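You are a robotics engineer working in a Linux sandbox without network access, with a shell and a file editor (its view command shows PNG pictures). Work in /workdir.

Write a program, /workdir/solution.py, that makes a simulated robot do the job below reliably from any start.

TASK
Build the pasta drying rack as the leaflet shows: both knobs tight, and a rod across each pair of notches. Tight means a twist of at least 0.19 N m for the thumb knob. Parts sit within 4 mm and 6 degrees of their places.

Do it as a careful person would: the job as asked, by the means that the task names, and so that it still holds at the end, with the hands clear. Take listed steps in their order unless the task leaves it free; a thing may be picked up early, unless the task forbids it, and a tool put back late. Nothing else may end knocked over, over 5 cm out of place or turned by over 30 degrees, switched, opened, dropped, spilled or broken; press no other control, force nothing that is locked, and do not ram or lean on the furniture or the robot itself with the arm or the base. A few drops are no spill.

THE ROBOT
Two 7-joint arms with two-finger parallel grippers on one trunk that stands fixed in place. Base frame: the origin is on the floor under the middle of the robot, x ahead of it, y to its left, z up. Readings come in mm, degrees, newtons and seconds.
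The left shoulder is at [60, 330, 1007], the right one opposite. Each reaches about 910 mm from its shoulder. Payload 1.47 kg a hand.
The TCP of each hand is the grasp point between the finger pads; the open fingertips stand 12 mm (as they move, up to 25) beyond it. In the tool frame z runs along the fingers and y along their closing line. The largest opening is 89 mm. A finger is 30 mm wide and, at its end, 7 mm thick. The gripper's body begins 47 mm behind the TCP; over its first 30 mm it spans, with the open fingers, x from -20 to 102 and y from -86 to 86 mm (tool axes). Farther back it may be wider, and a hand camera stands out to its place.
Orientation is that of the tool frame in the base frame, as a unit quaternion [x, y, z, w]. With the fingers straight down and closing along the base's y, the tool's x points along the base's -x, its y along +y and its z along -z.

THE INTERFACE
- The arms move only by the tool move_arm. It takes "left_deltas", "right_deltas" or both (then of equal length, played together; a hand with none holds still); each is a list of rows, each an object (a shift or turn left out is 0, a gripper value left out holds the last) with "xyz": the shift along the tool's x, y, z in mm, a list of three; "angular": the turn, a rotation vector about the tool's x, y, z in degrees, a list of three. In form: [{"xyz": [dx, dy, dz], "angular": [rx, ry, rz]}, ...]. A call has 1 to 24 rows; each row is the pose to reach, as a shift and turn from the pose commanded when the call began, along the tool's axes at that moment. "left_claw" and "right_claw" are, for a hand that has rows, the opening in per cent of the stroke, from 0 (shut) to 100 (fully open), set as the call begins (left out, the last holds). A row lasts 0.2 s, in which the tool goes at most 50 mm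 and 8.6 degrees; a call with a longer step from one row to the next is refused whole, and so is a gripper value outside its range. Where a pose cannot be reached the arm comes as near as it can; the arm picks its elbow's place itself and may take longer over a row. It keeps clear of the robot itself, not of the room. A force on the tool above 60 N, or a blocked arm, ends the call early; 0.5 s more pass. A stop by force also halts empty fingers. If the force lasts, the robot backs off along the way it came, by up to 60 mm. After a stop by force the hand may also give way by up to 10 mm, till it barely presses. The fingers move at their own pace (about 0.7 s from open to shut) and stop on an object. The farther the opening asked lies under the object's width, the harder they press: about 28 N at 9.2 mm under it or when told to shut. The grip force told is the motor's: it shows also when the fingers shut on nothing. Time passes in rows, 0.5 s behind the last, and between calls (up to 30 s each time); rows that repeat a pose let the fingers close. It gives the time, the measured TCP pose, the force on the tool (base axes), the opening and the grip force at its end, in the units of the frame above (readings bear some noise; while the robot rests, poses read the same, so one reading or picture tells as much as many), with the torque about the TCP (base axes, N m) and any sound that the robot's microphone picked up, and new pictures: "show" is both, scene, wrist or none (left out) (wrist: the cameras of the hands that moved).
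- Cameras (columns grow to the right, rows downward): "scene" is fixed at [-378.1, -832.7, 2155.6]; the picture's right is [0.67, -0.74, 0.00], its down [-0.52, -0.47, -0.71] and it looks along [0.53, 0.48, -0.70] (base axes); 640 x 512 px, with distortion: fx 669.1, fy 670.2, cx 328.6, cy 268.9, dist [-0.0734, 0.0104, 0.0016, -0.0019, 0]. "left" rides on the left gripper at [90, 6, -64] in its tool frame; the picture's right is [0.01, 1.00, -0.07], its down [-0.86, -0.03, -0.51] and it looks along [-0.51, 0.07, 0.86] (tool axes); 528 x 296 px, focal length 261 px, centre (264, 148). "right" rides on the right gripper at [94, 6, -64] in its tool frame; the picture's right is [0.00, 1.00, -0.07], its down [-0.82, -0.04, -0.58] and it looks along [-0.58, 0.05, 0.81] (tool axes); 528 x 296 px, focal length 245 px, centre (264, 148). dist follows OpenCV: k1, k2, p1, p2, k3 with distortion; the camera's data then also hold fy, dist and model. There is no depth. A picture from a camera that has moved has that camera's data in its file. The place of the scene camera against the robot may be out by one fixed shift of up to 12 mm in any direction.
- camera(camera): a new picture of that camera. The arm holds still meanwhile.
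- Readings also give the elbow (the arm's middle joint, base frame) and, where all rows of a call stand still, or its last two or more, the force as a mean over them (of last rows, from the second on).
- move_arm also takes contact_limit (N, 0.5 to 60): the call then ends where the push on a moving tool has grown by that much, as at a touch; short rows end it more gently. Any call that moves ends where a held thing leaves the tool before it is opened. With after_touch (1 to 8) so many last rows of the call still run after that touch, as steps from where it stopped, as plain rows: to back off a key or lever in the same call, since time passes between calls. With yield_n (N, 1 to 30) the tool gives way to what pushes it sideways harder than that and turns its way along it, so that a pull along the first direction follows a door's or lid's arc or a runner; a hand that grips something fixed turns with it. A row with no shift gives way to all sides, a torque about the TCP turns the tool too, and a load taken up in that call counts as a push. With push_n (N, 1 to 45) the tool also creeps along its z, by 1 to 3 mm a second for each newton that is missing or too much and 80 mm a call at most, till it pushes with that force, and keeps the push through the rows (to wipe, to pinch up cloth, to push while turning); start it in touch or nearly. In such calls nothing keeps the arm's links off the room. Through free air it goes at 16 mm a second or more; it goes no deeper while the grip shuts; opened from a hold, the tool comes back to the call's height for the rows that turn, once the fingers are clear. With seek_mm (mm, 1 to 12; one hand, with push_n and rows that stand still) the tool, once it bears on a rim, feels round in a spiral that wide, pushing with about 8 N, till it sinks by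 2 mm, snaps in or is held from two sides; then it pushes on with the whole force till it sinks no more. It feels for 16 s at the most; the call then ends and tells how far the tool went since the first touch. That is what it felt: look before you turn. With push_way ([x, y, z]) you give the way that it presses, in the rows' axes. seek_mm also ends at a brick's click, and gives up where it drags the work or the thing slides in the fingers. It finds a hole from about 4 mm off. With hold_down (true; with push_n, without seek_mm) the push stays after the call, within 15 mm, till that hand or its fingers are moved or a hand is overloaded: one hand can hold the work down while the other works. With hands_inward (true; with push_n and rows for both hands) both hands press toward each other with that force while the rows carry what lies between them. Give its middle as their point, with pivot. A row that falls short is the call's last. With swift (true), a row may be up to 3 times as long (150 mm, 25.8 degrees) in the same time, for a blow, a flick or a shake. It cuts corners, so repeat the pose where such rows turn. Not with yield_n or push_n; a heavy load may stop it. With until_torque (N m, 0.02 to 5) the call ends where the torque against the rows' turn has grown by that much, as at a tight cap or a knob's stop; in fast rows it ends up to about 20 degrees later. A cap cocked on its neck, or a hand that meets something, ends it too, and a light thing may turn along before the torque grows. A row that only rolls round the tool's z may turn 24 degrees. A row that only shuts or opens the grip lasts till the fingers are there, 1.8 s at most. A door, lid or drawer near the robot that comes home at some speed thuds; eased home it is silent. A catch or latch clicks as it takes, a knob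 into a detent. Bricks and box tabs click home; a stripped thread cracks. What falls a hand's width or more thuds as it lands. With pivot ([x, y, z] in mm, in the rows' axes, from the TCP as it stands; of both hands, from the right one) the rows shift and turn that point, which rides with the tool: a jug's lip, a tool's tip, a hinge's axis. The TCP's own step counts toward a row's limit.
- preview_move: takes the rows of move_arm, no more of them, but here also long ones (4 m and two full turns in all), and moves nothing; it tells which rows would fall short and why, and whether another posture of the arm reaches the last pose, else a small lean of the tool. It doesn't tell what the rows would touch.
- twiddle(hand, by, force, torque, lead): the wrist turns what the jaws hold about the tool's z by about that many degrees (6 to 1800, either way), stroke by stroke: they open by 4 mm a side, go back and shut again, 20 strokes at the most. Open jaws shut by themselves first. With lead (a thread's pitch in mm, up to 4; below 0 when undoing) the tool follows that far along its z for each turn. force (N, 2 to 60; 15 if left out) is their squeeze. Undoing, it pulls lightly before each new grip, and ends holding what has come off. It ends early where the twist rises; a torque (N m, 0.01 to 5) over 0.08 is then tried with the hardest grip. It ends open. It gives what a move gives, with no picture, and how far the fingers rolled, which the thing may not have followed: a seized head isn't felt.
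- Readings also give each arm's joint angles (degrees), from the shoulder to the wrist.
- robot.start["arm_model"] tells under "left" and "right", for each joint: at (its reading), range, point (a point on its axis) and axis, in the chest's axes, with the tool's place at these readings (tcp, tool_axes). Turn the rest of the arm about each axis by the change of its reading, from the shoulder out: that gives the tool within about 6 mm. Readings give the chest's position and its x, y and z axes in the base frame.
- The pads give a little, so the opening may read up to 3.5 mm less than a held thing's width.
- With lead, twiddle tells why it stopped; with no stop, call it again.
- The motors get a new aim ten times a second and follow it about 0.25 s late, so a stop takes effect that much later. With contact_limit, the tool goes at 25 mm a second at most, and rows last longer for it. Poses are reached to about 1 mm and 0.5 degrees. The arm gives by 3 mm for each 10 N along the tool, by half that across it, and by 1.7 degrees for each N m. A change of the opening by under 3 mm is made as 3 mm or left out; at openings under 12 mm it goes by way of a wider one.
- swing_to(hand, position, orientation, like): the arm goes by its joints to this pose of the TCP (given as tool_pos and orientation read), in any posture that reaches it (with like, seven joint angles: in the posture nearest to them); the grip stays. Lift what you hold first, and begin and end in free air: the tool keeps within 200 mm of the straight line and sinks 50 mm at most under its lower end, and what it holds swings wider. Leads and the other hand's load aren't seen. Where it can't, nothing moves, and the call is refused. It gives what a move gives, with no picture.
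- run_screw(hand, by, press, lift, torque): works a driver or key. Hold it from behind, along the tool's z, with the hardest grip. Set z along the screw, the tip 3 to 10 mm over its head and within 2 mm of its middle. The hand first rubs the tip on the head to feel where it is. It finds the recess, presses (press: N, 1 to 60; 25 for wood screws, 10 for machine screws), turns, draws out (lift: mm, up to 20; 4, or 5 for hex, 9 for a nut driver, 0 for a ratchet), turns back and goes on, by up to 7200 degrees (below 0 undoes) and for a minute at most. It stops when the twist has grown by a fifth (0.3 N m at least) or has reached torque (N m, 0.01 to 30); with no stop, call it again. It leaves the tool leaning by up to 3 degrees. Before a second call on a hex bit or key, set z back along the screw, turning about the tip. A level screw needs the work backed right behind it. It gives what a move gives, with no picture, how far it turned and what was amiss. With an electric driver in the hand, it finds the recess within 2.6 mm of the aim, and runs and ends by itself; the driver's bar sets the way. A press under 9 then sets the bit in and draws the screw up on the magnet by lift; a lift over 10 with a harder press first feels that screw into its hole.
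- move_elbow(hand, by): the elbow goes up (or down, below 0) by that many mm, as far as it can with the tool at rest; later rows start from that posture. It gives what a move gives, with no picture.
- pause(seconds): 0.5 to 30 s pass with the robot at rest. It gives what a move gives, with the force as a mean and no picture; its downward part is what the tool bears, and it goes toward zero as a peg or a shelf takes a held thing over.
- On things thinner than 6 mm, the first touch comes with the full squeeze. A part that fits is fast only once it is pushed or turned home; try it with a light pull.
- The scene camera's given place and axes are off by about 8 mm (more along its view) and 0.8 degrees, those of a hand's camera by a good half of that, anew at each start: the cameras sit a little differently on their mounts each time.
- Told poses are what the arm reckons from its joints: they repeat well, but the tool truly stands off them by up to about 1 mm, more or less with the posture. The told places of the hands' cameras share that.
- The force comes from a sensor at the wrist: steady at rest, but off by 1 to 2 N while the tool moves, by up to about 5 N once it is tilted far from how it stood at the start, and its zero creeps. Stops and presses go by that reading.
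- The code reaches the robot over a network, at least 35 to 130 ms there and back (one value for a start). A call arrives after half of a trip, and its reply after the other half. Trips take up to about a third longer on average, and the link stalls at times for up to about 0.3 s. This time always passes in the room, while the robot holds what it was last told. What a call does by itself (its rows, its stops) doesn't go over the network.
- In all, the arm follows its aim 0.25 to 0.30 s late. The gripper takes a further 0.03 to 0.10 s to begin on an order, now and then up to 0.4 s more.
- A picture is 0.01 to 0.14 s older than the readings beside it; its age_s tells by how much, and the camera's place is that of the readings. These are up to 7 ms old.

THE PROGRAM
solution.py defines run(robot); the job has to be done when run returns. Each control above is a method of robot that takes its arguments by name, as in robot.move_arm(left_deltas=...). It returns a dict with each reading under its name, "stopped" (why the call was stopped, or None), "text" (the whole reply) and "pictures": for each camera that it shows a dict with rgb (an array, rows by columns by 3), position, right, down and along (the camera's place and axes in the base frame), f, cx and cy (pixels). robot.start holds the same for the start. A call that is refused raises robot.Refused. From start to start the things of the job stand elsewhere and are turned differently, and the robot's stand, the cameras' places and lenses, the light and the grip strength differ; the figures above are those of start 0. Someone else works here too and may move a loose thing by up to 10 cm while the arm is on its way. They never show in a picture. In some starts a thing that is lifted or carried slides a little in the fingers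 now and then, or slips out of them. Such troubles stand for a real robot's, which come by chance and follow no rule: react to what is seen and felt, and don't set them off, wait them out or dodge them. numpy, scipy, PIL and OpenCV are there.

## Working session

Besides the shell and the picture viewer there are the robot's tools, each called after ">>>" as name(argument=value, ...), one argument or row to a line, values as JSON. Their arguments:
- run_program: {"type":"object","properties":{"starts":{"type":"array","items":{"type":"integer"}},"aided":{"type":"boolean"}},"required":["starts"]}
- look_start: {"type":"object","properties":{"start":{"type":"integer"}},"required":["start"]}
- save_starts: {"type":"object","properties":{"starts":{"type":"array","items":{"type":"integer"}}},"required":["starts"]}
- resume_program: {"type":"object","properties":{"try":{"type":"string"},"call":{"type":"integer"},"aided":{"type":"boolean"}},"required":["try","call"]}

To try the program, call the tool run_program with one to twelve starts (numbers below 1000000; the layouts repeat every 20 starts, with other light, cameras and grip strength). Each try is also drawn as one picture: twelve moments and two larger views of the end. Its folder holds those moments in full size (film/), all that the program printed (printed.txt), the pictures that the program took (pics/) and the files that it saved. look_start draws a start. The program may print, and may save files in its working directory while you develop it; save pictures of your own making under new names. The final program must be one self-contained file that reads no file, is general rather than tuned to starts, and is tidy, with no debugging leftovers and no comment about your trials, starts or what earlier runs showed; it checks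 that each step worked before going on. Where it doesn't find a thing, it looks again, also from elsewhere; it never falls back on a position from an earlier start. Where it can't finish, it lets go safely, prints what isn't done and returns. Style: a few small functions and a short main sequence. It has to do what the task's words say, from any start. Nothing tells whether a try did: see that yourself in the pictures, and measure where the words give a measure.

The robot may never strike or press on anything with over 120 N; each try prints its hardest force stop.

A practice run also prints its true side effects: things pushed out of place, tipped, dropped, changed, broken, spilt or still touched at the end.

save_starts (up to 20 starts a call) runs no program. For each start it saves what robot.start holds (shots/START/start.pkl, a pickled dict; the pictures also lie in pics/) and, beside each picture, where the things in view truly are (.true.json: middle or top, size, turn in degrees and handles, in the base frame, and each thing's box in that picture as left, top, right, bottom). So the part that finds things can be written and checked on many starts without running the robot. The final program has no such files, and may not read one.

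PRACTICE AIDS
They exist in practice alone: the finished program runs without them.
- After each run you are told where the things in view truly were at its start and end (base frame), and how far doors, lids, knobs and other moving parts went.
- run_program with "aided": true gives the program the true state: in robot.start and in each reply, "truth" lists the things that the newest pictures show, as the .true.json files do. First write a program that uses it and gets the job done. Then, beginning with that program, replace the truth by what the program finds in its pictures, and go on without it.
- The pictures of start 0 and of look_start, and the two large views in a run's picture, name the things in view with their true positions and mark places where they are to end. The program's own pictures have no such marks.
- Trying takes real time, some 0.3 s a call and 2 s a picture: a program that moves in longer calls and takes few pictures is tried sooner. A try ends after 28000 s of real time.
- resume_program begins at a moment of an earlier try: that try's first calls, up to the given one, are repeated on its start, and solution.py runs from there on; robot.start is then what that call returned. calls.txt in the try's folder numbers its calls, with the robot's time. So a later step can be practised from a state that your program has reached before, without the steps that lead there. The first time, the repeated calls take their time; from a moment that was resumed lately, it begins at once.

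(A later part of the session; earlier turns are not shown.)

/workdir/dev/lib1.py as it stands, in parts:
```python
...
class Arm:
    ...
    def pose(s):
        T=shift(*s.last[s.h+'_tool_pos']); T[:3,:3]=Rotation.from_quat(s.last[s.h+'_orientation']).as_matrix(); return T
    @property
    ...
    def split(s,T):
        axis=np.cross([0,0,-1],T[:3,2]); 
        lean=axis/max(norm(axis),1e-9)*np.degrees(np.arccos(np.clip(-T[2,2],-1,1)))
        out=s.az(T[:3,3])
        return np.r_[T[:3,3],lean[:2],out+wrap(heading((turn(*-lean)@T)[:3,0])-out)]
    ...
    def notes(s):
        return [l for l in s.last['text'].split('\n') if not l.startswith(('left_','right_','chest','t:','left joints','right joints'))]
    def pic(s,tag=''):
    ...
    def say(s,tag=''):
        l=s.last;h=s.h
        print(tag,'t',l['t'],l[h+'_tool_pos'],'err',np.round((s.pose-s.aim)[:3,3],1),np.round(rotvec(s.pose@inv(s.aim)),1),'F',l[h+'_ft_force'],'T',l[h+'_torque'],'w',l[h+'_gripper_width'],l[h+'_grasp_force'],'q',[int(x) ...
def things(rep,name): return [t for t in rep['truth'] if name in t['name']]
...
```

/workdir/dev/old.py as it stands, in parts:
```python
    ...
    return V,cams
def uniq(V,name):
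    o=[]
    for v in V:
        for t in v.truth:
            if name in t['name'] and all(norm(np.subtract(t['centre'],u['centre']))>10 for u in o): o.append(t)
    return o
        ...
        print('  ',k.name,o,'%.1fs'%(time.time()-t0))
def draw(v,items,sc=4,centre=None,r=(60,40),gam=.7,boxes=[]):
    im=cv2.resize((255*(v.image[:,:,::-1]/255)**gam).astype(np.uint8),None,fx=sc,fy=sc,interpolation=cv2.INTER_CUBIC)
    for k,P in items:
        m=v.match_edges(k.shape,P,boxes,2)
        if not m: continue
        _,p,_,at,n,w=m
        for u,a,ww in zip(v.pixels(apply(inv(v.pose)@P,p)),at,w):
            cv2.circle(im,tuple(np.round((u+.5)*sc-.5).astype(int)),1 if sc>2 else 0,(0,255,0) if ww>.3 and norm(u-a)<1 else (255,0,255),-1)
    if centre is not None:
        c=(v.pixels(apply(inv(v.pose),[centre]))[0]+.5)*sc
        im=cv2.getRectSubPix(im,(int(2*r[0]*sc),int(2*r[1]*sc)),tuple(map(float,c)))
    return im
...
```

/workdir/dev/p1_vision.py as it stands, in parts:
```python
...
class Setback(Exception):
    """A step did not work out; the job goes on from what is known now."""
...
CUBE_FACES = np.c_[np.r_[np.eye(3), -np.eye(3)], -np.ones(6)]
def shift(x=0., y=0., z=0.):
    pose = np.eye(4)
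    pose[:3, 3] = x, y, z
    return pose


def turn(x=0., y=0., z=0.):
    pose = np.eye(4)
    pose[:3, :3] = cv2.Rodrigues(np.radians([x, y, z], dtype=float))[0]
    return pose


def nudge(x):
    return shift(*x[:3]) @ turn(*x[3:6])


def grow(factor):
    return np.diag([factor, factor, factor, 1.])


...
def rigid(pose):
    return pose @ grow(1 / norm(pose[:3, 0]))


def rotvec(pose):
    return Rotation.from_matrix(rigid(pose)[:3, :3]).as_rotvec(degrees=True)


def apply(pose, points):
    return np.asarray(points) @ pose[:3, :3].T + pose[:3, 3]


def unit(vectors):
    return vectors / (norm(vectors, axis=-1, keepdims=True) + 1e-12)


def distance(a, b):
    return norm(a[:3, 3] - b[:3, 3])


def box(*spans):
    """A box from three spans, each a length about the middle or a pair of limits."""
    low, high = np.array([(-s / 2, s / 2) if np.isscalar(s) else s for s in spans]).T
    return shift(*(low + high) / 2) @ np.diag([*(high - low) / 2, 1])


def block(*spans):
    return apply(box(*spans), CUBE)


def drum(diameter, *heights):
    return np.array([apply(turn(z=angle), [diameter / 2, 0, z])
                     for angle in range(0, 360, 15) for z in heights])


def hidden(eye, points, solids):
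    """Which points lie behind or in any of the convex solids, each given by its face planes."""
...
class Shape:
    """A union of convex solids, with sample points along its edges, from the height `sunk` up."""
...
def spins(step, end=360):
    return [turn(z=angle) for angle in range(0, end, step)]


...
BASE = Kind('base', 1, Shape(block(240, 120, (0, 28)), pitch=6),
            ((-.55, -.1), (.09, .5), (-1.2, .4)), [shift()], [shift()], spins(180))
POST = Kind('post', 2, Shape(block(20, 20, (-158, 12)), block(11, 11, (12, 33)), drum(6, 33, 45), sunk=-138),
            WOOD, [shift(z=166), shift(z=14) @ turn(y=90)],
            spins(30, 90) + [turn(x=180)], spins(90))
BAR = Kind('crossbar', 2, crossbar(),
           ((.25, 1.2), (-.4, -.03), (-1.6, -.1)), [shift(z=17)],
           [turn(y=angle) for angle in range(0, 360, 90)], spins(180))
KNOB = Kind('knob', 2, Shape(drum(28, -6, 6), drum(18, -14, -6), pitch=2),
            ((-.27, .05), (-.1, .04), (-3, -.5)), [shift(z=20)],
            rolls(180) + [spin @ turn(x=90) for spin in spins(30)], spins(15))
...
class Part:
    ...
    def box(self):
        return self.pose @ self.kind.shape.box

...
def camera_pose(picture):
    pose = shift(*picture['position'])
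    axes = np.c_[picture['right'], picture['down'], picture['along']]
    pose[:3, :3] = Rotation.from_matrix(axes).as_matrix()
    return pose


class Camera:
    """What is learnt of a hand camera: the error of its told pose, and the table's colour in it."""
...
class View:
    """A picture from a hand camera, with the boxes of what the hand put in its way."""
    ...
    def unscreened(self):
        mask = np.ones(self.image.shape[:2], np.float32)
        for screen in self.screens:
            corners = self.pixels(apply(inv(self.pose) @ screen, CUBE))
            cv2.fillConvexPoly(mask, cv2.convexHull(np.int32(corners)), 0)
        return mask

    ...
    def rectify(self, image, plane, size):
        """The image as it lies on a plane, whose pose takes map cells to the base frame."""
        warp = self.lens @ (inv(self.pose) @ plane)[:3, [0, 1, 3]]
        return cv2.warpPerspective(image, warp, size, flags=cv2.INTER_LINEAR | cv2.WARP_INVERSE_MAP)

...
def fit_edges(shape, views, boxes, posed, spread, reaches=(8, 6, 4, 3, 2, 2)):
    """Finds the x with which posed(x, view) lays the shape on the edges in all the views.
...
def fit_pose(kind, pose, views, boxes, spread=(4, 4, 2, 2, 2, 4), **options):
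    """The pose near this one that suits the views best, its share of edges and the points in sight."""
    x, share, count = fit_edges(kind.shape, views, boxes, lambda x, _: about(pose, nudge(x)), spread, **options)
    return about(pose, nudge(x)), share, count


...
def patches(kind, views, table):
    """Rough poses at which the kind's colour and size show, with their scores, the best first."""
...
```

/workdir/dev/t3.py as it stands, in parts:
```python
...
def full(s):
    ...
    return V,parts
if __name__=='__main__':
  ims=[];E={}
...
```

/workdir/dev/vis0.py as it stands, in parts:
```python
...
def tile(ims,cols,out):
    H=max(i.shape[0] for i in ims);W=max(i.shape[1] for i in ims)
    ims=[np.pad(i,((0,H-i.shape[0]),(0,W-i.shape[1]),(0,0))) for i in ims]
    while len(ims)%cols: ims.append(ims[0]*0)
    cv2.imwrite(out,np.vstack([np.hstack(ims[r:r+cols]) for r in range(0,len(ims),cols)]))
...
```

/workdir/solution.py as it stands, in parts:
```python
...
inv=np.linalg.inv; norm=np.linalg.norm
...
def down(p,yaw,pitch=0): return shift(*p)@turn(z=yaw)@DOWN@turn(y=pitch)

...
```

```bash
cd /workdir/dev && cat > ed.py <<'E'
class F:
    def __init__(s,p): s.p=p; s.s=open(p).read()
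    def __enter__(s): return s
    def __exit__(s,*a):
        if not a[0]: open(s.p,'w').write(s.s)
    def __call__(s,a,b):
        assert s.s.count(a)==1,(s.s.count(a),a)
        s.s=s.s.replace(a,b)
    def span(s,a,b,new):
        i=s.s.index(a); j=s.s.index(b,i+1) if b else len(s.s); s.s=s.s[:i]+new+s.s[j:]
E
python3 - <<'E'
from ed import F
with F('p1_vision.py') as r:
    r("Shape(drum(28, -6, 6), drum(18, -14, -6), pitch=2),","thumb_knob(),")
    r("WOOD =",'''def thumb_knob():
    head = np.r_[drum(27.6, -6.5, 4.2), drum(27, 5.2), drum(25.4, 6)]
    return Shape(head, drum(17.5, -14, -6.5), drum(6.5, -14.1, -14), pitch=2)


WOOD =''')
    r("((5.8, 29.4),","((6.2, 29.4),"); r("(a > 6)","(a > 7)"); r("block((5.8, 11), 11.6,","block((6.2, 11), 12.4,")
    r.s+='''

def find_leaflet(views, table):
    """The box of the leaflet on its stand: the slanted plane on which the views' print agrees."""
    prints = []
    for view in views:
        light = np.log(view.image.mean(2) + 8)
        detail = cv2.GaussianBlur(light, (0, 0), 1) - cv2.GaussianBlur(light, (0, 0), 3)
        prints.append(np.tanh(detail * 15) * cv2.erode(view.unscreened(), np.ones((15, 15))))
    found = []
    for yaw, ahead in product(range(-24, 25, 3), range(450, 1000, 8)):
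        foot = rigid(table) @ turn(z=yaw) @ shift(ahead, 700) @ turn(z=-90) @ turn(x=63)
        flat = np.array([v.rectify(p, foot @ grow(5), (280, 56)) for v, p in zip(views, prints)])
        agreement = np.convolve((flat.sum(0) ** 2 - (flat ** 2).sum(0)).sum(0), np.ones(80), 'same')
        found.append((agreement.max(), foot @ shift(x=5 * agreement.argmax())))
    return max(found, key=lambda item: item[0])[1] @ box(500, (-20, 330), (-150, 10))
'''
E
cat > p2_arm.py <<'E'


# ---------------------------------------------------------------- the arms

DOWN = turn(x=180)
JOINT_LIMITS = np.array([(-170, 170), (-112, 114), (-1, 1), (34, 177), (-120, 120), (-90, 170), (-160, 160)])
MARGIN = 20  # the room that an arm keeps on its way


def fingertip(opening):
    """How far the fingers reach beyond the TCP."""
    return np.sqrt(55 ** 2 - (opening / 2 - 9) ** 2) - 30


def finger_boxes(opening, slack=0):
    inner, tip = opening / 2, fingertip(opening)
    steps = (31, 7, 0, 10), (32, 13.5, 10, 40), (40, 30, 40, 58), (44, 48, 58, 100)
    return [side @ box(width + 2 * slack, (inner - slack, inner + thick + slack), (tip - back, tip - front + slack))
            for width, thick, front, back in steps for side in spins(180)]


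def hand_boxes(opening):
    return finger_boxes(opening) + [
        box(48, 104, (-82, -47)), box((-60, 42), 108, (-160, -82)),
        box((40, 120), 64, (-104, -47)), box(104, 104, (-295, -160))]


def gaps(boxes, others):
    """For each set of boxes, how far it is at least from each of the others (below 0 if they meet)."""
    a, b = np.broadcast_arrays(np.array(boxes)[..., None, :3, :], np.array(others)[:, :3])
    between = a[..., 3] - b[..., 3]
    gap = (abs(between) - abs(a[..., :3]).sum(-1) - abs(b[..., :3]).sum(-1)).max(-1)
    near = gap < 2 * MARGIN
    a, b = a[near][..., :3], b[near][..., :3]
    crossed = np.cross(a[..., None], b[..., None, :], axis=1).reshape(-1, 3, 9)
    axes = unit(np.concatenate([a, b, crossed + 1e-6], 2).transpose(0, 2, 1))
    gap[near] = (abs(axes @ between[near][..., None]).sum(2) - (abs(axes @ a) + abs(axes @ b)).sum(2)).max(1)
    return gap.min(-2)


def lean(poses):
    """The angle of the fingers from straight down."""
    return np.degrees(np.arccos(np.clip(-poses[..., 2, 2], -1, 1)))


class Arm:
    def __init__(self, robot, side):
        self.robot, self.side, self.reply = robot, side, robot.start
        model, chest = robot.start['arm_model'][side], robot.start['chest position']
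        self.zero, self.axes, self.pivots = model['at'], np.array(model['axis']), np.add(model['point'], chest)
        self.tool = shift(*np.add(model['tcp'], chest))
        self.tool[:3, :3] = self.pose[:3, :3]
        self.mount = inv(self.pose) @ camera_pose(robot.start['pictures'][side])
        self.home = shift(*self.pivots[0] * [1, 1.4, 1] + [220, 0, 120]) @ DOWN
        self.camera, self.aim = Camera(), self.pose
        self.held = self.grip = None

    def reading(self, name):
        return np.array(self.reply[f'{self.side}_{name}'])

    @property
    def pose(self):
        pose = shift(*self.reading('tool_pos'))
        pose[:3, :3] = Rotation.from_quat(self.reading('orientation')).as_matrix()
        return pose

    @property
    def opening(self):
        return float(self.reading('gripper_width'))

    @property
    def load(self):
        return [self.grip @ self.held.kind.shape.box] if self.held else []

    def facing(self, point):
        """The turn that takes the base frame's x to the way from the shoulder to that point."""
        x, y, _ = point - self.pivots[0]
        return turn(z=np.degrees(np.arctan2(y, x)))

    def forward(self, joints):
        """For rows of joint angles: the tool's poses, the joints' axes and their pivots."""
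        moved, axes, pivots = np.tile(np.eye(4), (len(joints), 1, 1)), [], []
        for axis, pivot, angles in zip(self.axes, self.pivots, (joints - self.zero).T):
            axes.append(moved[:, :3, :3] @ axis)
            pivots.append(moved[:, :3] @ np.r_[pivot, 1])
            moved[:, :3, :3] = moved[:, :3, :3] @ Rotation.from_rotvec(np.outer(np.radians(angles), axis)).as_matrix()
            moved[:, :3, 3] = pivots[-1] - moved[:, :3, :3] @ pivot
        return moved @ self.tool, np.stack(axes, 1), np.stack(pivots, 1)

    def solve(self, poses, wrist=80):
        """Joint angles for these poses with the elbow up, or NaN for those out of easy reach."""
        poses = np.array(poses)
        marks = np.array([[0, 0], [0, 0], [0, -200], [1, 1]])
        joints = np.tile([0., 0, 0, 100, 0, wrist, 0], (len(poses), 1))
        for _ in range(16):
            tools, axes, pivots = self.forward(joints)
            have, want = ((p @ marks)[:, :3].transpose(0, 2, 1) for p in (tools, poses))
            slopes = np.cross(axes[:, :, None], have[:, None] - pivots[:, :, None]).reshape(-1, 7, 6)
            slopes[:, [2, 6]] = 0
            step = np.linalg.solve(slopes @ slopes.transpose(0, 2, 1) + 50 * np.eye(7),
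                                   slopes @ (want - have).reshape(-1, 6, 1))[..., 0]
            joints += np.degrees(step / np.maximum(1, 2 * abs(step).max(1, keepdims=True)))
        tools, axes, _ = self.forward(joints)
        twist = Rotation.from_matrix((poses @ inv(tools))[:, :3, :3]).as_rotvec(degrees=True)
        joints[:, 6] = (twist * axes[:, 6]).sum(1)
        bad = ((abs(want - have).max((1, 2)) > 1) | (abs(joints[:, 5]) < 14)
               | (joints != joints.clip(*JOINT_LIMITS.T)).any(1))
        joints[bad] = self.solve(poses[bad], -60) if wrist > 0 and bad.any() else np.nan
        return joints

    def room(self, joints, hand, obstacles):
        """For rows of joint angles, the gap from hand and forearm to each obstacle."""
        gap = np.full((len(joints), len(obstacles)), -np.inf)
        known = ~np.isnan(joints).any(1)
        if known.any():
            tools, _, pivots = self.forward(joints[known])
            forearm = np.tile(box(100, 100, 100), (len(tools), 4, 1, 1))
            forearm[..., :3, 3] = np.linspace(pivots[:, 5], pivots[:, 3], 4, axis=1)
            gap[known] = gaps(np.concatenate([tools[:, None] @ hand, forearm], 1), obstacles)
        return gap

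    def route(self, pose, obstacles):
        """Postures that lead to the pose, clear of the obstacles."""
        hand = hand_boxes(self.opening) + self.load
        detours = [shift(*apply(self.facing(end[:3, 3]), [-back, 0, up])) @ end
                   for end in (self.pose, pose) for up in (30, 80, 150, 240) for back in (0, 70, 150, 240)]
        nodes = np.r_[[self.reading('joint angles')], self.solve([pose, self.home, *detours])]
        need = np.minimum(self.room(nodes, hand, obstacles).min(1) - 2, MARGIN)
        usable = (need == MARGIN) | (np.arange(len(nodes)) < 2) & np.isfinite(need)
        lengths = np.where(np.outer(usable, usable), norm(nodes[:, None] - nodes, axis=2) + 30, 0)
        checked = set()
        while chain := shortest_chain(lengths):
            legs = [leg for leg in zip(chain, chain[1:]) if leg not in checked]
            if not legs:
                return nodes[chain]
            for a, b in legs:
                checked.add((a, b))
                way = np.linspace(nodes[a], nodes[b], int(lengths[a, b] / 3))
                if self.room(way, hand, obstacles).min() < min(need[a], need[b]):
                    lengths[a, b] = 0
        return None

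    def travel(self, pose, obstacles):
        """Swings to the pose by a clear way, and tells whether there was one."""
        chain = self.route(pose, obstacles)
        if chain is None:
            return False
        stops = np.concatenate([np.linspace(a, b, int(abs(b - a)[:6].max() / 35) + 2)[1:]
                                for a, b in zip(chain, chain[1:])])
        for joints, stop in zip(stops, [*self.forward(stops)[0][:-1], pose]):
            self.reply = self.robot.swing_to(
                hand=self.side, position=stop[:3, 3].tolist(), like=joints.tolist(),
                orientation=Rotation.from_matrix(stop[:3, :3]).as_quat().tolist())
            self.aim = self.pose if self.reply['stopped'] else stop
            if self.reply['stopped']:
                raise Setback(f"the {self.side} arm was stopped: {self.reply['stopped']}")
        return True

    def move(self, pose, step=20, hold=0, **options):
        """Goes straight to the pose, and tells whether it got there without a stop."""
        change = inv(self.aim) @ pose
        way, angles = change[:3, 3], rotvec(change)
        count = min(24, int(max(norm(way) / step, norm(angles) / 6)) + 1)
        shares = [*np.linspace(0, 1, count + 1)[1:], *[1] * hold]
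        rows = [{'xyz': (way * share).tolist(), 'angular': (angles * share).tolist()} for share in shares]
        self.reply = self.robot.move_arm(**{f'{self.side}_deltas': rows}, **options)
        if self.reply['stopped']:
            share = np.clip((inv(self.aim) @ self.pose)[:3, 3] @ way / (way @ way + 1e-6), 0, 1)
            pose = self.aim @ nudge(np.r_[way, angles] * share)
        self.aim = self.pose if 'out of reach' in self.reply['text'] else pose
        return not self.reply['stopped']

    def open_to(self, opening):
        self.move(self.aim, hold=4, **{f'{self.side}_claw': min(100., opening / .89)})

    def picture(self):
        screens = [self.pose @ b for b in finger_boxes(self.opening, 1.5)[:6]]
        return View(self.robot.camera(camera=self.side)['pictures'][self.side], self.camera, screens)


def shortest_chain(lengths):
    """The cheapest chain of nodes from 0 to 1, where a length of 0 is no link; empty if there is none."""
    before = dijkstra(lengths, indices=0, return_predecessors=True)[1]
    chain = [1]
    while chain[0] > 0:
        chain.insert(0, before[chain[0]])
    return chain if chain[0] == 0 else []
E
cat > p3_job.py <<'E'


# ---------------------------------------------------------------- the bench

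UNSEEN = box((200, 1200), 2000, (0, 1020))  # kept clear of until the things in it are found
SURVEY = {'left': ((400, 400, 28), (620, 400, 28), (800, 280, 55), (800, 40, 55), (620, 80, 28), (420, 60, 28)),
          'right': ((400, -300, 28), (620, -300, 28), (560, -40, 28))}
AROUND_BASE = ((-130, 0, 380), (-60, -20, 360), (0, 40, 400), (60, -20, 360), (130, 0, 380))
NEAR_BASE = ((100, 0, 240), (0, 45, 260), (-100, 0, 240))


class Bench:
    """The two arms, and what is known of the things on the table."""

    def __init__(self, robot):
        self.arms = [Arm(robot, side) for side in SURVEY]
        self.arm = None
        self.table = shift(z=740)
        self.fixtures, self.parts = [UNSEEN], []

    def boxes(self, *but):
        return [part.box for part in self.parts if part not in but]

    def obstacles(self, *but):
        return self.fixtures + self.boxes(*but)

    def use(self, arm):
        """Makes way for this arm by parking the other one."""
        for other in self.arms:
            if other is not arm and distance(other.pose, other.home) > 20:
                if not other.travel(other.home, self.obstacles()):
                    raise Setback(f'the {other.side} arm has no way back')
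        self.arm = arm

    def glance(self, point, yaw, pitch, reach, part=None):
        """A picture of the point, from as nearly that side and distance as the arm can take it."""
        arm, obstacles = self.arm, self.obstacles()
        changes = sorted(product((0, 15, 30, 45), (0, 25, -25, 50, -50), (0, 40, 90, 150)),
                         key=lambda c: c[0] + abs(c[1]) + c[2] / 3)
        poses = [shift(*point) @ arm.facing(point) @ turn(y=-tilt) @ turn(z=yaw + aside) @ DOWN @ turn(y=pitch)
                 @ shift(*-arm.mount[:3, 3] - (reach + more) * unit(np.array([-.47, .06, .88])))
                 for tilt, aside, more in changes]
        room = arm.room(arm.solve(poses), hand_boxes(arm.opening) + arm.load, obstacles).min(1)
        screens = CUBE_FACES @ inv([box(1, 1, 1), *self.boxes(part)])
        for pose in np.array(poses)[room > MARGIN + 2]:
            in_sight = part is None or not hidden((pose @ arm.mount)[:3, 3], point[None], screens)[0]
            if in_sight and arm.travel(pose, obstacles):
                return [arm.picture()]
        return []

    def survey(self, arm):
        self.use(arm)
        return [view for x, y, pitch in SURVEY[arm.side]
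                for view in self.glance(np.array([x, y, self.table[2, 3]]), 0, pitch, 500)]

    def look_around(self, part, sides):
        return [view for side in sides for view in self.glance(part.box[:3, 3], *side, part)]


def calibrate(views, base):
    """Finds the error of one camera together with the base's pose and size."""
    def placed(x):
        return base.pose @ shift(*x[6:9]) @ turn(z=x[9]) @ grow(1 + x[10])

    x, share, _ = fit_edges(BASE.shape, views, [], lambda x, v: v.pose @ inv(v.pose @ nudge(x)) @ placed(x),
                            (4, 4, 7, .6, .6, .6, 10, 10, 10, 3, .05), (16, 12, 10, 8, 6, 4, 3, 2, 2))
    views[0].camera.error = views[0].camera.error @ nudge(x)
    base.pose = placed(x)
    return share


def run(robot):
    b = Bench(robot); robot.bench = b
    L, R = b.arms
    V = b.survey(L)
    L.camera.grey = np.median([v.image[:200] for v in V], (0, 1, 2))
    base = Part(BASE, patches(BASE, V, b.table)[0][1])
    V += b.look_around(base, AROUND_BASE)
    calibrate(V, base)
    b.table = shift(z=base.pose[2, 3]) @ grow(norm(base.pose[:3, 0]))
    b.parts = [base]
    b.fixtures = [b.table @ box((200, 1200), 2000, (-50, 0)), find_leaflet(V, b.table)]
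    for k in (POST, BAR):
        for _, P in patches(k, V, b.table)[:2]:
            b.parts.append(Part(k, max((fit_pose(k, P @ g, V, b.boxes(), (6, 6, 3, 3, 3, 10)) for g in k.guises[:3 if k is POST else 1]), key=lambda r: r[1])[0]))
    robot.tag = 'near'; b.look_around(base, NEAR_BASE)
    robot.tag = 'knob'
    for t in robot.things('knob'):
        b.look_around(Part(KNOB, shift(*t['centre'])), ((-110, -15, 200), (0, -15, 200), (110, -15, 200)))
    robot.tag = ''; b.survey(R); b.look_around(base, AROUND_BASE)
    robot.tag = 'near'; b.look_around(base, NEAR_BASE)
    b.use(None)
POST.rests=POST.rests[:1]
E
cat > harness.py <<'E'


# ---- dev harness
import pickle as _pk, time as _tm, traceback as _tb
class _Rec:
    def __init__(s, r):
        s.r, s.start, s.Refused, s.log, s.tag, s.seen = r, r.start, r.Refused, [], '', []
    def things(s, name): return [t for t in s.seen if name in t['name']]
    def __getattr__(s, name):
        def call(**kw):
            try: rep = getattr(s.r, name)(**kw)
            except s.Refused as e:
                s.log.append((name, kw, str(e), s.tag)); raise
            s.log.append((name, kw, rep, s.tag))
            for t in rep.get('truth') or []:
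                if all(u['name'] != t['name'] or norm(np.subtract(u['centre'], t['centre'])) > 10 for u in s.seen): s.seen.append(t)
            return rep
        return call
_run = run
def run(robot):
    rec = _Rec(robot); t0 = _tm.process_time()
    try: _run(rec)
    except Exception: print(_tb.format_exc()[-700:])
    finally:
        _pk.dump((robot.start, rec.log), open('log.pkl', 'wb')); print('cpu %.0f' % (_tm.process_time() - t0))
E
cat > build.sh <<'E'
cd /workdir/dev; cat p1_vision.py p2_arm.py p3_job.py > core.py
if [ "$1" = final ]; then cp core.py ../solution.py; else cat core.py harness.py > ../solution.py; fi
E
sh build.sh; cat > t7.py <<'E'
from core import *
import pickle,time
np.set_printoptions(precision=1,suppress=True,linewidth=200)
class R: start=pickle.load(open('../shots/3/start.pkl','rb'))
for side in('left','right'):
    a=Arm(R,side); print(np.array(R.start['arm_model'][side]['tool_axes']).round(2).tolist(),a.pose[:3,:3].round(2).tolist())
    P=[a.home,shift(550,100,800)@DOWN,shift(550,0,960)@a.facing([550,0,0])@DOWN@turn(y=90),shift(400,0,960)@a.facing([400,0,0])@turn(z=70)@DOWN@turn(y=90),shift(900,0,800)@DOWN]
    t=time.time(); q=a.solve(P); print(q,time.time()-t); print(abs(a.forward(q[:4])[0]-P[:4]).max())
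    t=time.time(); print(a.route(a.home,[UNSEEN]),time.time()-t)
    t=time.time(); q=a.solve(P*400);print(time.time()-t)
E
python3 t7.py
```

```text
[[-1.0, -0.0, -0.0], [-0.0, 1.0, -0.0], [0.0, -0.0, -1.0]] [[-1.0, 0.0, 0.0], [0.0, 1.0, 0.0], [0.0, 0.0, -1.0]]
[[-30.9 -41.    0.  125.3  -0.   95.7 -30.9]
 [ 25.2  26.2   0.  111.2  -0.1  42.6  25.2]
 [ 34.   36.5   0.  135.    0.1 -81.5  -0. ]
 [ 76.   21.    0.  124.6 -80.2  96.7 146.2]
 [  nan   nan   nan   nan   nan   nan   nan]] 0.0073773860931396484
0.03847063927128147
[[  72.3  -25.7  -41.   117.4  -16.6   82.9 -143.6]
 [ -30.9  -41.     0.   125.3   -0.    95.7  -30.9]] 0.00920557975769043
0.13828134536743164
[[-1.0, -0.0, -0.0], [-0.0, 1.0, -0.0], [0.0, -0.0, -1.0]] [[-1.0, -0.0, 0.0], [-0.0, 1.0, 0.0], [-0.0, 0.0, -1.0]]
[[ -31.   -41.     0.   125.3    0.    95.7  -31. ]
 [  41.3   46.2    0.    77.4    0.    56.4   41.3]
 [  33.9   36.6    0.   134.9   -0.1  -81.5    0. ]
 [  12.3   21.     0.   124.6   80.2   96.7 -146.1]
 [   nan    nan    nan    nan    nan    nan    nan]] 0.006789684295654297
0.057082453739553785
[[  65.7  -24.9  -38.7  127.6  -16.    72.9 -145.6]
 [ -31.   -41.     0.   125.3    0.    95.7  -31. ]] 0.00831913948059082
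0.14716005325317383
```

>>> run_program(
  starts=[0,8],
  aided=true,
)

```text
start 0: the program ran to its end; ended at 140 s after 109 calls; force stops 0; side effects: none; picture: runs/008_start0/film.png
truly, at the start (base frame, mm): green marble base middle [663.0, -67.0, 750.0], turned -91.0 degrees; rack post middle [679.0, 317.0, 847.0], turned -89.0 degrees; notched crossbar middle [497.0, 232.0, 755.0], turned -86.0 degrees; rack post middle [688.0, 195.0, 847.0], turned -86.0 degrees; notched crossbar middle [556.0, 236.0, 755.0], turned -86.0 degrees; drying rod middle [556.0, -364.0, 760.0], turned -177.0 degrees; drying rod middle [595.0, -362.0, 760.0], turned -177.0 degrees; drying rod middle [635.0, -360.0, 760.0], turned -177.0 degrees; drying rod middle [675.0, -358.0, 760.0], turned -177.0 degrees; drying rod middle [713.0, -357.0, 760.0], turned 3.0 degrees; drying rod middle [753.0, -355.0, 760.0], turned 3.0 degrees; thumb knob middle [711.0, 348.0, 754.0], turned 105.0 degrees; thumb knob middle [643.0, 353.0, 754.0], turned 165.0 degrees; checked napkin middle [631.0, 676.0, 759.0], its own corners [[607.0, 609.0, 736.0], [533.0, 704.0, 742.0], [583.0, 759.0, 736.0], [767.0, 636.0, 736.0]], 27% lying open; purple drying mat middle [654.0, -359.0, 747.0], turned -87.0 degrees
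truly, at the end (base frame, mm): green marble base middle [663.0, -67.0, 750.0], turned -91.0 degrees; rack post middle [679.0, 317.0, 847.0], turned -89.0 degrees; notched crossbar middle [497.0, 232.0, 755.0], turned -86.0 degrees; rack post middle [688.0, 195.0, 847.0], turned -86.0 degrees; notched crossbar middle [556.0, 236.0, 755.0], turned -86.0 degrees; drying rod middle [556.0, -364.0, 760.0], turned -177.0 degrees; drying rod middle [595.0, -362.0, 760.0], turned -177.0 degrees; drying rod middle [635.0, -360.0, 760.0], turned -177.0 degrees; drying rod middle [675.0, -358.0, 760.0], turned -177.0 degrees; drying rod middle [713.0, -357.0, 760.0], turned 3.0 degrees; drying rod middle [753.0, -355.0, 760.0], turned 3.0 degrees; thumb knob middle [711.0, 348.0, 754.0], turned 105.0 degrees; thumb knob middle [643.0, 353.0, 754.0], turned 165.0 degrees
cpu 6

start 8: the program ran to its end; ended at 133 s after 96 calls; force stops 0; side effects: none; picture: runs/008_start8/film.png
truly, at the start (base frame, mm): green marble base middle [591.0, 118.0, 753.0], turned -170.0 degrees; rack post middle [639.0, 482.0, 852.0], turned 11.0 degrees; notched crossbar middle [455.0, 394.0, 758.0], turned -85.0 degrees; rack post middle [650.0, 359.0, 852.0], turned -85.0 degrees; notched crossbar middle [515.0, 399.0, 758.0], turned -85.0 degrees; drying rod middle [521.0, -283.0, 762.0], turned 18.0 degrees; drying rod middle [556.0, -271.0, 762.0], turned 18.0 degrees; drying rod middle [593.0, -259.0, 762.0], turned -162.0 degrees; drying rod middle [629.0, -247.0, 762.0], turned -162.0 degrees; drying rod middle [665.0, -236.0, 762.0], turned -162.0 degrees; drying rod middle [700.0, -224.0, 762.0], turned -162.0 degrees; thumb knob middle [752.0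, 287.0, 749.0], turned -164.0 degrees; thumb knob middle [593.0, 289.0, 757.0], turned -143.0 degrees; purple drying mat middle [610.0, -253.0, 749.0], turned -72.0 degrees; blue drying mat middle [558.0, 402.0, 751.0], turned -85.0 degrees
truly, at the end (base frame, mm): green marble base middle [591.0, 118.0, 753.0], turned -170.0 degrees; rack post middle [639.0, 482.0, 852.0], turned 11.0 degrees; notched crossbar middle [455.0, 394.0, 758.0], turned -85.0 degrees; rack post middle [650.0, 359.0, 852.0], turned -85.0 degrees; notched crossbar middle [515.0, 399.0, 758.0], turned -85.0 degrees; drying rod middle [521.0, -283.0, 762.0], turned 18.0 degrees; drying rod middle [556.0, -271.0, 762.0], turned 18.0 degrees; drying rod middle [593.0, -259.0, 762.0], turned -162.0 degrees; drying rod middle [629.0, -247.0, 762.0], turned -162.0 degrees; drying rod middle [665.0, -236.0, 762.0], turned -162.0 degrees; drying rod middle [700.0, -224.0, 762.0], turned -162.0 degrees; thumb knob middle [752.0, 287.0, 749.0], turned -164.0 degrees; thumb knob middle [593.0, 289.0, 757.0], turned -143.0 degrees
cpu 6
```

```bash
cd /workdir/dev && cat > t8.py <<'E'
from core import *
import pickle,collections
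np.set_printoptions(precision=2,suppress=True,linewidth=200)
def notes(rep): return tuple(l for l in rep.get('text','').split('\n') if not l.startswith(('left_','right_','chest','t:','left joints','right joints')))
if __name__=='__main__':
  for s in (0,8):
    st,log=pickle.load(open(f'../runs/008_start{s}/log.pkl','rb'));E=[];N=collections.Counter()
    for n,kw,rep,tag in log:
        if n=='swing_to':
            h=kw['hand']; E.append(np.r_[np.subtract(rep[h+'_joint angles'],kw['like']),np.subtract(rep[h+'_tool_pos'],kw['position']),(Rotation.from_quat(rep[h+'_orientation'])*Rotation.from_quat(kw['orientation']).inv()).as_rotvec(degrees=True)]); N[notes(rep)]+=1
    print(np.abs(E).max(0),np.std(E,0),list(N.items())[:3],collections.Counter((kw['camera'],tag) for n,kw,rep,tag in log if n=='camera'))
E
python3 t8.py; ls -la ../runs/008_start0 | head -12; du -sh ../runs; df -h /workdir | tail -1
```

```text
[9.67 0.83 9.4  1.41 4.14 0.81 3.96 1.31 1.87 0.99 0.31 0.32 0.38] [2.14 0.2  2.22 0.31 0.87 0.28 0.73 0.44 0.48 0.41 0.12 0.13 0.15] [((), 78)] Counter({('left', ''): 11, ('right', ''): 8, ('left', 'knob'): 6, ('left', 'near'): 3, ('right', 'near'): 3})
[ 6.85  0.58  6.9   1.1  10.48  0.68  9.61  1.23  1.97  0.71  0.34  0.33  0.29] [1.95 0.18 2.06 0.31 1.55 0.26 1.33 0.41 0.52 0.33 0.13 0.15 0.14] [((), 65)] Counter({('left', ''): 11, ('right', ''): 8, ('left', 'knob'): 6, ('left', 'near'): 3, ('right', 'near'): 3})
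total 17812
drwxr-xr-x  4 agent agent     4096 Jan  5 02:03 .
drwxr-xr-x 16 agent agent     4096 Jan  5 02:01 ..
-rw-r--r--  1 agent agent     2035 Jan  1  1970 calls.txt
drwxr-xr-x  2 agent agent     4096 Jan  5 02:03 film
-rw-r--r--  1 agent agent  1314644 Jan  1  1970 film.png
-rw-r--r--  1 agent agent 16863946 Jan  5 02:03 log.pkl
drwxr-xr-x  2 agent agent     4096 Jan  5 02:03 pics
-rw-r--r--  1 agent agent        6 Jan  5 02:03 printed.txt
-rw-r--r--  1 agent agent    30837 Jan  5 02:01 solution.py
641M	../runs
/dev/vda        252G  2.2G   79G   3% /
```

>>> run_program(
  starts=[21,22,25,33,36,47],
  aided=true,
)

```text
start 21: the program ran to its end; ended at 132 s after 103 calls; force stops 0; side effects: none; picture: runs/009_start21/film.png
truly, at the start (base frame, mm): green marble base middle [574.0, 107.0, 762.0], turned -33.0 degrees; rack post middle [680.0, 495.0, 864.0], turned 84.0 degrees; notched crossbar middle [479.0, 431.0, 767.0], turned -93.0 degrees; rack post middle [673.0, 367.0, 864.0], turned -93.0 degrees; notched crossbar middle [540.0, 427.0, 767.0], turned -93.0 degrees; drying rod middle [467.0, -222.0, 771.0], turned 165.0 degrees; drying rod middle [505.0, -233.0, 771.0], turned 165.0 degrees; drying rod middle [542.0, -243.0, 771.0], turned -15.0 degrees; drying rod middle [581.0, -253.0, 771.0], turned -15.0 degrees; drying rod middle [620.0, -264.0, 771.0], turned -15.0 degrees; drying rod middle [658.0, -275.0, 771.0], turned -15.0 degrees; thumb knob middle [660.0, 297.0, 766.0], turned -71.0 degrees; thumb knob middle [612.0, 319.0, 766.0], turned 30.0 degrees; purple drying mat middle [562.0, -248.0, 758.0], turned -105.0 degrees; blue drying mat middle [585.0, 425.0, 760.0], turned -93.0 degrees
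truly, at the end (base frame, mm): green marble base middle [574.0, 107.0, 762.0], turned -33.0 degrees; rack post middle [680.0, 495.0, 864.0], turned 84.0 degrees; notched crossbar middle [479.0, 431.0, 767.0], turned -93.0 degrees; rack post middle [673.0, 367.0, 864.0], turned -93.0 degrees; notched crossbar middle [540.0, 427.0, 767.0], turned -93.0 degrees; drying rod middle [467.0, -222.0, 771.0], turned 165.0 degrees; drying rod middle [505.0, -233.0, 771.0], turned 165.0 degrees; drying rod middle [542.0, -243.0, 771.0], turned -15.0 degrees; drying rod middle [581.0, -253.0, 771.0], turned -15.0 degrees; drying rod middle [620.0, -264.0, 771.0], turned -15.0 degrees; drying rod middle [658.0, -275.0, 771.0], turned -15.0 degrees; thumb knob middle [660.0, 297.0, 766.0], turned -71.0 degrees; thumb knob middle [612.0, 319.0, 766.0], turned 30.0 degrees
cpu 6

start 22: the program ran to its end; ended at 135 s after 103 calls; force stops 0; side effects: none; picture: runs/009_start22/film.png
truly, at the start (base frame, mm): green marble base middle [443.0, 119.0, 762.0], turned -100.0 degrees; rack post middle [453.0, 534.0, 862.0], turned 93.0 degrees; notched crossbar middle [263.0, 450.0, 767.0], turned -87.0 degrees; rack post middle [460.0, 408.0, 862.0], turned -87.0 degrees; notched crossbar middle [324.0, 454.0, 767.0], turned -87.0 degrees; drying rod middle [393.0, -296.0, 773.0], turned 36.0 degrees; drying rod middle [423.0, -275.0, 773.0], turned 36.0 degrees; drying rod middle [453.0, -253.0, 773.0], turned 36.0 degrees; drying rod middle [483.0, -232.0, 773.0], turned 36.0 degrees; drying rod middle [514.0, -210.0, 773.0], turned -144.0 degrees; drying rod middle [544.0, -189.0, 773.0], turned -144.0 degrees; thumb knob middle [399.0, 342.0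, 766.0], turned -126.0 degrees; thumb knob middle [510.0, 560.0, 761.0], turned -88.0 degrees; purple drying mat middle [469.0, -243.0, 759.0], turned -54.0 degrees; blue drying mat middle [368.0, 456.0, 760.0], turned -87.0 degrees; pasta rack leaflet middle [681.0, 266.0, 875.0], turned -90.0 degrees
truly, at the end (base frame, mm): green marble base middle [443.0, 119.0, 762.0], turned -100.0 degrees; rack post middle [453.0, 534.0, 862.0], turned 93.0 degrees; notched crossbar middle [263.0, 450.0, 767.0], turned -87.0 degrees; rack post middle [460.0, 408.0, 862.0], turned -87.0 degrees; notched crossbar middle [324.0, 454.0, 767.0], turned -87.0 degrees; drying rod middle [393.0, -296.0, 773.0], turned 36.0 degrees; drying rod middle [423.0, -275.0, 773.0], turned 36.0 degrees; drying rod middle [453.0, -253.0, 773.0], turned 36.0 degrees; drying rod middle [514.0, -210.0, 773.0], turned -144.0 degrees; drying rod middle [544.0, -189.0, 773.0], turned -144.0 degrees; thumb knob middle [399.0, 342.0, 766.0], turned -126.0 degrees; thumb knob middle [510.0, 560.0, 761.0], turned -88.0 degrees; blue drying mat middle [368.0, 456.0, 760.0], turned -87.0 degrees
cpu 6

start 25: the program ran to its end; ended at 127 s after 104 calls; force stops 0; side effects: none; picture: runs/009_start25/film.png
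truly, at the start (base frame, mm): green marble base middle [414.0, 13.0, 744.0], turned -88.0 degrees; rack post middle [485.0, 380.0, 836.0], turned 93.0 degrees; notched crossbar middle [311.0, 302.0, 749.0], turned -87.0 degrees; rack post middle [492.0, 265.0, 836.0], turned -87.0 degrees; notched crossbar middle [367.0, 305.0, 749.0], turned -87.0 degrees; drying rod middle [331.0, -279.0, 754.0], turned 0.0 degrees; drying rod middle [372.0, -280.0, 754.0], turned 0.0 degrees; drying rod middle [415.0, -280.0, 754.0], turned 180.0 degrees; drying rod middle [456.0, -280.0, 754.0], turned 180.0 degrees; drying rod middle [497.0, -280.0, 754.0], turned 180.0 degrees; drying rod middle [538.0, -280.0, 754.0], turned 180.0 degrees; thumb knob middle [554.0, 280.0, 744.0], turned 85.0 degrees; thumb knob middle [521.0, 316.0, 748.0], turned -116.0 degrees; purple drying mat middle [435.0, -280.0, 741.0], turned -90.0 degrees; blue drying mat middle [407.0, 308.0, 742.0], turned -87.0 degrees; pasta rack leaflet middle [692.0, -69.0, 857.0], turned -92.0 degrees
truly, at the end (base frame, mm): green marble base middle [414.0, 13.0, 744.0], turned -88.0 degrees; rack post middle [485.0, 380.0, 836.0], turned 93.0 degrees; notched crossbar middle [311.0, 302.0, 749.0], turned -87.0 degrees; rack post middle [492.0, 265.0, 836.0], turned -87.0 degrees; notched crossbar middle [367.0, 305.0, 749.0], turned -87.0 degrees; drying rod middle [331.0, -279.0, 754.0], turned 0.0 degrees; drying rod middle [372.0, -280.0, 754.0], turned 0.0 degrees; drying rod middle [415.0, -280.0, 754.0], turned 180.0 degrees; drying rod middle [456.0, -280.0, 754.0], turned 180.0 degrees; drying rod middle [497.0, -280.0, 754.0], turned 180.0 degrees; drying rod middle [538.0, -280.0, 754.0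], turned 180.0 degrees; thumb knob middle [554.0, 280.0, 744.0], turned 85.0 degrees; thumb knob middle [521.0, 316.0, 748.0], turned -116.0 degrees; blue drying mat middle [407.0, 308.0, 742.0], turned -87.0 degrees
cpu 6

start 33: the program ran to its end; ended at 143 s after 107 calls; force stops 0; side effects: none; picture: runs/009_start33/film.png
truly, at the start (base frame, mm): green marble base middle [382.0, 112.0, 757.0], turned 82.0 degrees; rack post middle [478.0, 490.0, 859.0], turned 90.0 degrees; notched crossbar middle [280.0, 413.0, 762.0], turned -90.0 degrees; rack post middle [479.0, 361.0, 859.0], turned -90.0 degrees; notched crossbar middle [342.0, 414.0, 762.0], turned -90.0 degrees; drying rod middle [391.0, -168.0, 766.0], turned 0.0 degrees; drying rod middle [433.0, -168.0, 766.0], turned 0.0 degrees; drying rod middle [478.0, -168.0, 766.0], turned -180.0 degrees; drying rod middle [521.0, -168.0, 766.0], turned -180.0 degrees; thumb knob middle [413.0, 515.0, 761.0], turned -3.0 degrees; thumb knob middle [252.0, 459.0, 761.0], turned 173.0 degrees; purple drying mat middle [413.0, -168.0, 752.0], turned -90.0 degrees; blue drying mat middle [387.0, 414.0, 754.0], turned -90.0 degrees; pasta rack leaflet middle [681.0, 142.0, 876.0], turned -90.0 degrees
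truly, at the end (base frame, mm): green marble base middle [382.0, 112.0, 757.0], turned 82.0 degrees; rack post middle [478.0, 490.0, 859.0], turned 90.0 degrees; notched crossbar middle [280.0, 413.0, 762.0], turned -90.0 degrees; rack post middle [479.0, 361.0, 859.0], turned -90.0 degrees; notched crossbar middle [342.0, 414.0, 762.0], turned -90.0 degrees; drying rod middle [306.0, -168.0, 766.0], turned 0.0 degrees; drying rod middle [348.0, -168.0, 766.0], turned 0.0 degrees; drying rod middle [391.0, -168.0, 766.0], turned 0.0 degrees; drying rod middle [433.0, -168.0, 766.0], turned 0.0 degrees; drying rod middle [478.0, -168.0, 766.0], turned -180.0 degrees; drying rod middle [521.0, -168.0, 766.0], turned -180.0 degrees; thumb knob middle [413.0, 515.0, 761.0], turned -3.0 degrees; thumb knob middle [252.0, 459.0, 761.0], turned 173.0 degrees; blue drying mat middle [387.0, 414.0, 754.0], turned -90.0 degrees
cpu 6

start 36: the program ran to its end; ended at 138 s after 108 calls; force stops 0; side effects: none; picture: runs/009_start36/film.png
truly, at the start (base frame, mm): green marble base middle [423.0, -15.0, 751.0], turned -17.0 degrees; rack post middle [502.0, 322.0, 851.0], turned -2.0 degrees; notched crossbar middle [308.0, 253.0, 757.0], turned -91.0 degrees; rack post middle [500.0, 198.0, 851.0], turned -91.0 degrees; notched crossbar middle [368.0, 252.0, 757.0], turned -91.0 degrees; drying rod middle [322.0, -369.0, 760.0], turned 15.0 degrees; drying rod middle [359.0, -360.0, 760.0], turned 15.0 degrees; drying rod middle [396.0, -350.0, 760.0], turned 15.0 degrees; drying rod middle [432.0, -340.0, 760.0], turned 15.0 degrees; drying rod middle [471.0, -330.0, 760.0], turned -165.0 degrees; drying rod middle [507.0, -320.0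, 760.0], turned -165.0 degrees; thumb knob middle [451.0, 342.0, 756.0], turned 10.0 degrees; thumb knob middle [532.0, 133.0, 756.0], turned -8.0 degrees; purple drying mat middle [415.0, -345.0, 747.0], turned -75.0 degrees; blue drying mat middle [412.0, 251.0, 749.0], turned -91.0 degrees; pasta rack leaflet middle [701.0, -86.0, 868.0], turned -96.0 degrees
truly, at the end (base frame, mm): green marble base middle [423.0, -15.0, 751.0], turned -17.0 degrees; rack post middle [502.0, 322.0, 851.0], turned -2.0 degrees; notched crossbar middle [308.0, 253.0, 757.0], turned -91.0 degrees; rack post middle [500.0, 198.0, 851.0], turned -91.0 degrees; notched crossbar middle [368.0, 252.0, 757.0], turned -91.0 degrees; drying rod middle [322.0, -369.0, 760.0], turned 15.0 degrees; drying rod middle [359.0, -360.0, 760.0], turned 15.0 degrees; drying rod middle [396.0, -350.0, 760.0], turned 15.0 degrees; drying rod middle [432.0, -340.0, 760.0], turned 15.0 degrees; drying rod middle [471.0, -330.0, 760.0], turned -165.0 degrees; drying rod middle [507.0, -320.0, 760.0], turned -165.0 degrees; thumb knob middle [451.0, 342.0, 756.0], turned 10.0 degrees; thumb knob middle [532.0, 133.0, 756.0], turned -8.0 degrees; purple drying mat middle [415.0, -345.0, 747.0], turned -75.0 degrees
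cpu 6

start 47: the program ran to its end; ended at 132 s after 100 calls; force stops 0; side effects: none; picture: runs/009_start47/film.png
truly, at the start (base frame, mm): green marble base middle [530.0, 6.0, 760.0], turned -3.0 degrees; rack post middle [647.0, 405.0, 862.0], turned 84.0 degrees; notched crossbar middle [443.0, 352.0, 766.0], turned -96.0 degrees; rack post middle [634.0, 278.0, 862.0], turned -96.0 degrees; notched crossbar middle [504.0, 345.0, 766.0], turned -96.0 degrees; drying rod middle [369.0, -211.0, 770.0], turned 165.0 degrees; drying rod middle [406.0, -221.0, 770.0], turned 165.0 degrees; drying rod middle [441.0, -230.0, 770.0], turned -15.0 degrees; drying rod middle [478.0, -240.0, 770.0], turned -15.0 degrees; drying rod middle [515.0, -250.0, 770.0], turned -15.0 degrees; drying rod middle [552.0, -260.0, 770.0], turned -15.0 degrees; thumb knob middle [700.0, 337.0, 760.0], turned 82.0 degrees; thumb knob middle [562.0, 251.0, 765.0], turned 70.0 degrees; purple drying mat middle [460.0, -235.0, 757.0], turned -105.0 degrees
truly, at the end (base frame, mm): green marble base middle [530.0, 6.0, 760.0], turned -3.0 degrees; rack post middle [647.0, 405.0, 862.0], turned 84.0 degrees; notched crossbar middle [443.0, 352.0, 766.0], turned -96.0 degrees; rack post middle [634.0, 278.0, 862.0], turned -96.0 degrees; notched crossbar middle [504.0, 345.0, 766.0], turned -96.0 degrees; drying rod middle [369.0, -211.0, 770.0], turned 165.0 degrees; drying rod middle [406.0, -221.0, 770.0], turned 165.0 degrees; drying rod middle [441.0, -230.0, 770.0], turned -15.0 degrees; drying rod middle [478.0, -240.0, 770.0], turned -15.0 degrees; drying rod middle [515.0, -250.0, 770.0], turned -15.0 degrees; drying rod middle [552.0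, -260.0, 770.0], turned -15.0 degrees; thumb knob middle [700.0, 337.0, 760.0], turned 82.0 degrees; thumb knob middle [562.0, 251.0, 765.0], turned 70.0 degrees
cpu 6
```

```bash
cd /workdir/dev && cat > new.py <<'E'
from core import *
import core,pickle,time,glob
np.set_printoptions(precision=2,suppress=True,linewidth=200)
src=open('old.py').read(); exec(src[src.index('def uniq'):src.index('def calibrate')]); exec(src[src.index('def draw'):])
RUNS=sorted(glob.glob('../runs/00[89]_*'))
def loadv(path):
    st,log=pickle.load(open(path+'/log.pkl','rb'))
    class R: start=st
    A={h:Arm(R,h) for h in('left','right')};V=[]
    for n,kw,rep,tag in log:
        if n=='camera':
            a=A[kw['camera']]; R.camera=lambda camera:rep; v=a.picture(); v.tag,v.hand,v.truth,v.tool,v.width=tag,a.side,rep.get('truth'),a.pose,a.opening; V.append(v)
        elif isinstance(rep,dict):
            for a in A.values(): a.reply=rep
    return V,A
def prep(path,near=True):
    V,A=loadv(path); base=None; out=[]
    for h,n in(('left',6),('right',3)):
        vs=[v for v in V if v.hand==h and v.tag=='']
        A[h].camera.grey=np.median([v.image[:200] for v in vs[:n]],(0,1,2))
        base=base or Part(BASE,patches(BASE,vs[:n],shift(z=740))[0][1])
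        q=calibrate(vs,base)
        if near: q=calibrate([v for v in V if v.hand==h and v.tag in('','near')],base)
        out.append((base.pose,q))
    return V,out
E
cat > t9.py <<'E'
from new import *
FING=Shape(block(30,(0,7),(-30,0)),pitch=1); e=FING.edges[0]; FING.edges=FING.edges[:,(e[:,2]>-28)&((e[:,2]>-.01)|((e[:,1]<.01)&(e[:,0]<0)))]
for near in (0,1):
  E=[];K=[];o=''
  for p in RUNS:
    V,out=prep(p,near); b=uniq(V,'base')[0]; sc=b['size'][0]/240
    for B,q in out: E.append(np.r_[apply(B,[0,0,14])-[*b['centre'][:2],(b['centre'][2]+sum(b['foot_top_z']))/3],100*(norm(B[:3,0])/sc-1),q])
    B=out[0][0]; table=shift(z=B[2,3])@grow(norm(B[:3,0]))
    kv=[v for v in V if v.tag=='knob']
    for i,t in enumerate(uniq(V,'knob')):
        vs=kv[3*i:3*i+3]
        R=[fit_pose(KNOB,shift(*np.add(t['centre'][:2],[3,-2]),0)@table@shift(z=16)@g@shift(z=4),vs,[],(5,5,3,5,5,15)) for g in KNOB.guises]
        P,q,n=max(R,key=lambda r:r[1]); tl=lambda P:np.degrees(np.arccos(rigid(P)[2,2].clip(-1,1)))
        K.append(np.r_[(P@KNOB.shape.box)[:3,3]-t['centre'],tl(P)-t['tilt'],q,q-max(r[1] for r in R if abs(tl(r[0])-tl(P))>30)]); o+=' %d/%d(%.2f %.2f)'%(tl(P),t['tilt'],q,K[-1][-1])
    if near:
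        t0=time.time(); Lf=find_leaflet([v for v in V if v.hand=='left' and v.tag==''],table); t=uniq(V,'leaf')[0]
        T=shift(*t['centre'])@turn(z=t['yaw'])@box(*t['size']); c=apply(inv(Lf)@T,[[-1,-1,-1],[1,-1,-1],[-1,.45,1],[1,.45,1]])
        print(p[-2:],len(kv),'leaf',((1-abs(c[:2,0]))*250).round(),((1-c[:,2])*80).round(),((1-c[2,1])*175).round(),'%.1fs'%(time.time()-t0))
  print(near,'base',np.mean(E,0),np.std(E,0),'\n knob',np.mean(K,0),np.std(K,0))
print(o)
E
python3 t9.py
```

```text
0 base [-0.    0.04  0.51  0.12  0.92] [0.6  0.54 0.54 0.36 0.02] 
 knob [-0.14  0.14 -1.6  -9.5   0.79  0.2 ] [ 0.42  0.62  1.01 42.37  0.1   0.09]
t0 6 leaf [55. 31.] [ 9.  9. 14. 14.] 36.0 1.5s
t8 6 leaf [57. 29.] [ 7.  7. 11. 11.] 36.0 1.6s
21 6 leaf [62. 45.] [ 7.  7. 10. 10.] 51.0 1.6s
22 6 leaf [46. 49.] [-3. 15.  0. 19.] 48.0 1.6s
25 6 leaf [69. 31.] [ 8. 14. 11. 18.] 46.0 1.6s
33 6 leaf [45. 29.] [ 7.  7. 12. 12.] 27.0 1.6s
36 6 leaf [60. 25.] [11. 11. 15. 15.] 34.0 1.5s
47 6 leaf [64. 44.] [ 9.  9. 13. 13.] 51.0 1.5s
1 base [0.   0.03 0.36 0.06 0.92] [0.49 0.55 0.46 0.39 0.02] 
 knob [-0.12  0.13 -0.72  0.85  0.82  0.23] [0.41 0.57 0.69 1.71 0.06 0.08]
 1/0(0.82 0.23) 0/0(0.82 0.26) 179/180(0.83 0.01) 0/0(0.82 0.19) 1/0(0.85 0.28) 2/0(0.84 0.26) 0/0(0.91 0.34) 83/86(0.81 0.19) 83/86(0.84 0.16) 2/0(0.68 0.09) 1/0(0.86 0.32) 3/0(0.74 0.25) 1/0(0.89 0.32) 2/0(0.91 0.28) 84/86(0.69 0.21) 2/0(0.83 0.27)
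```

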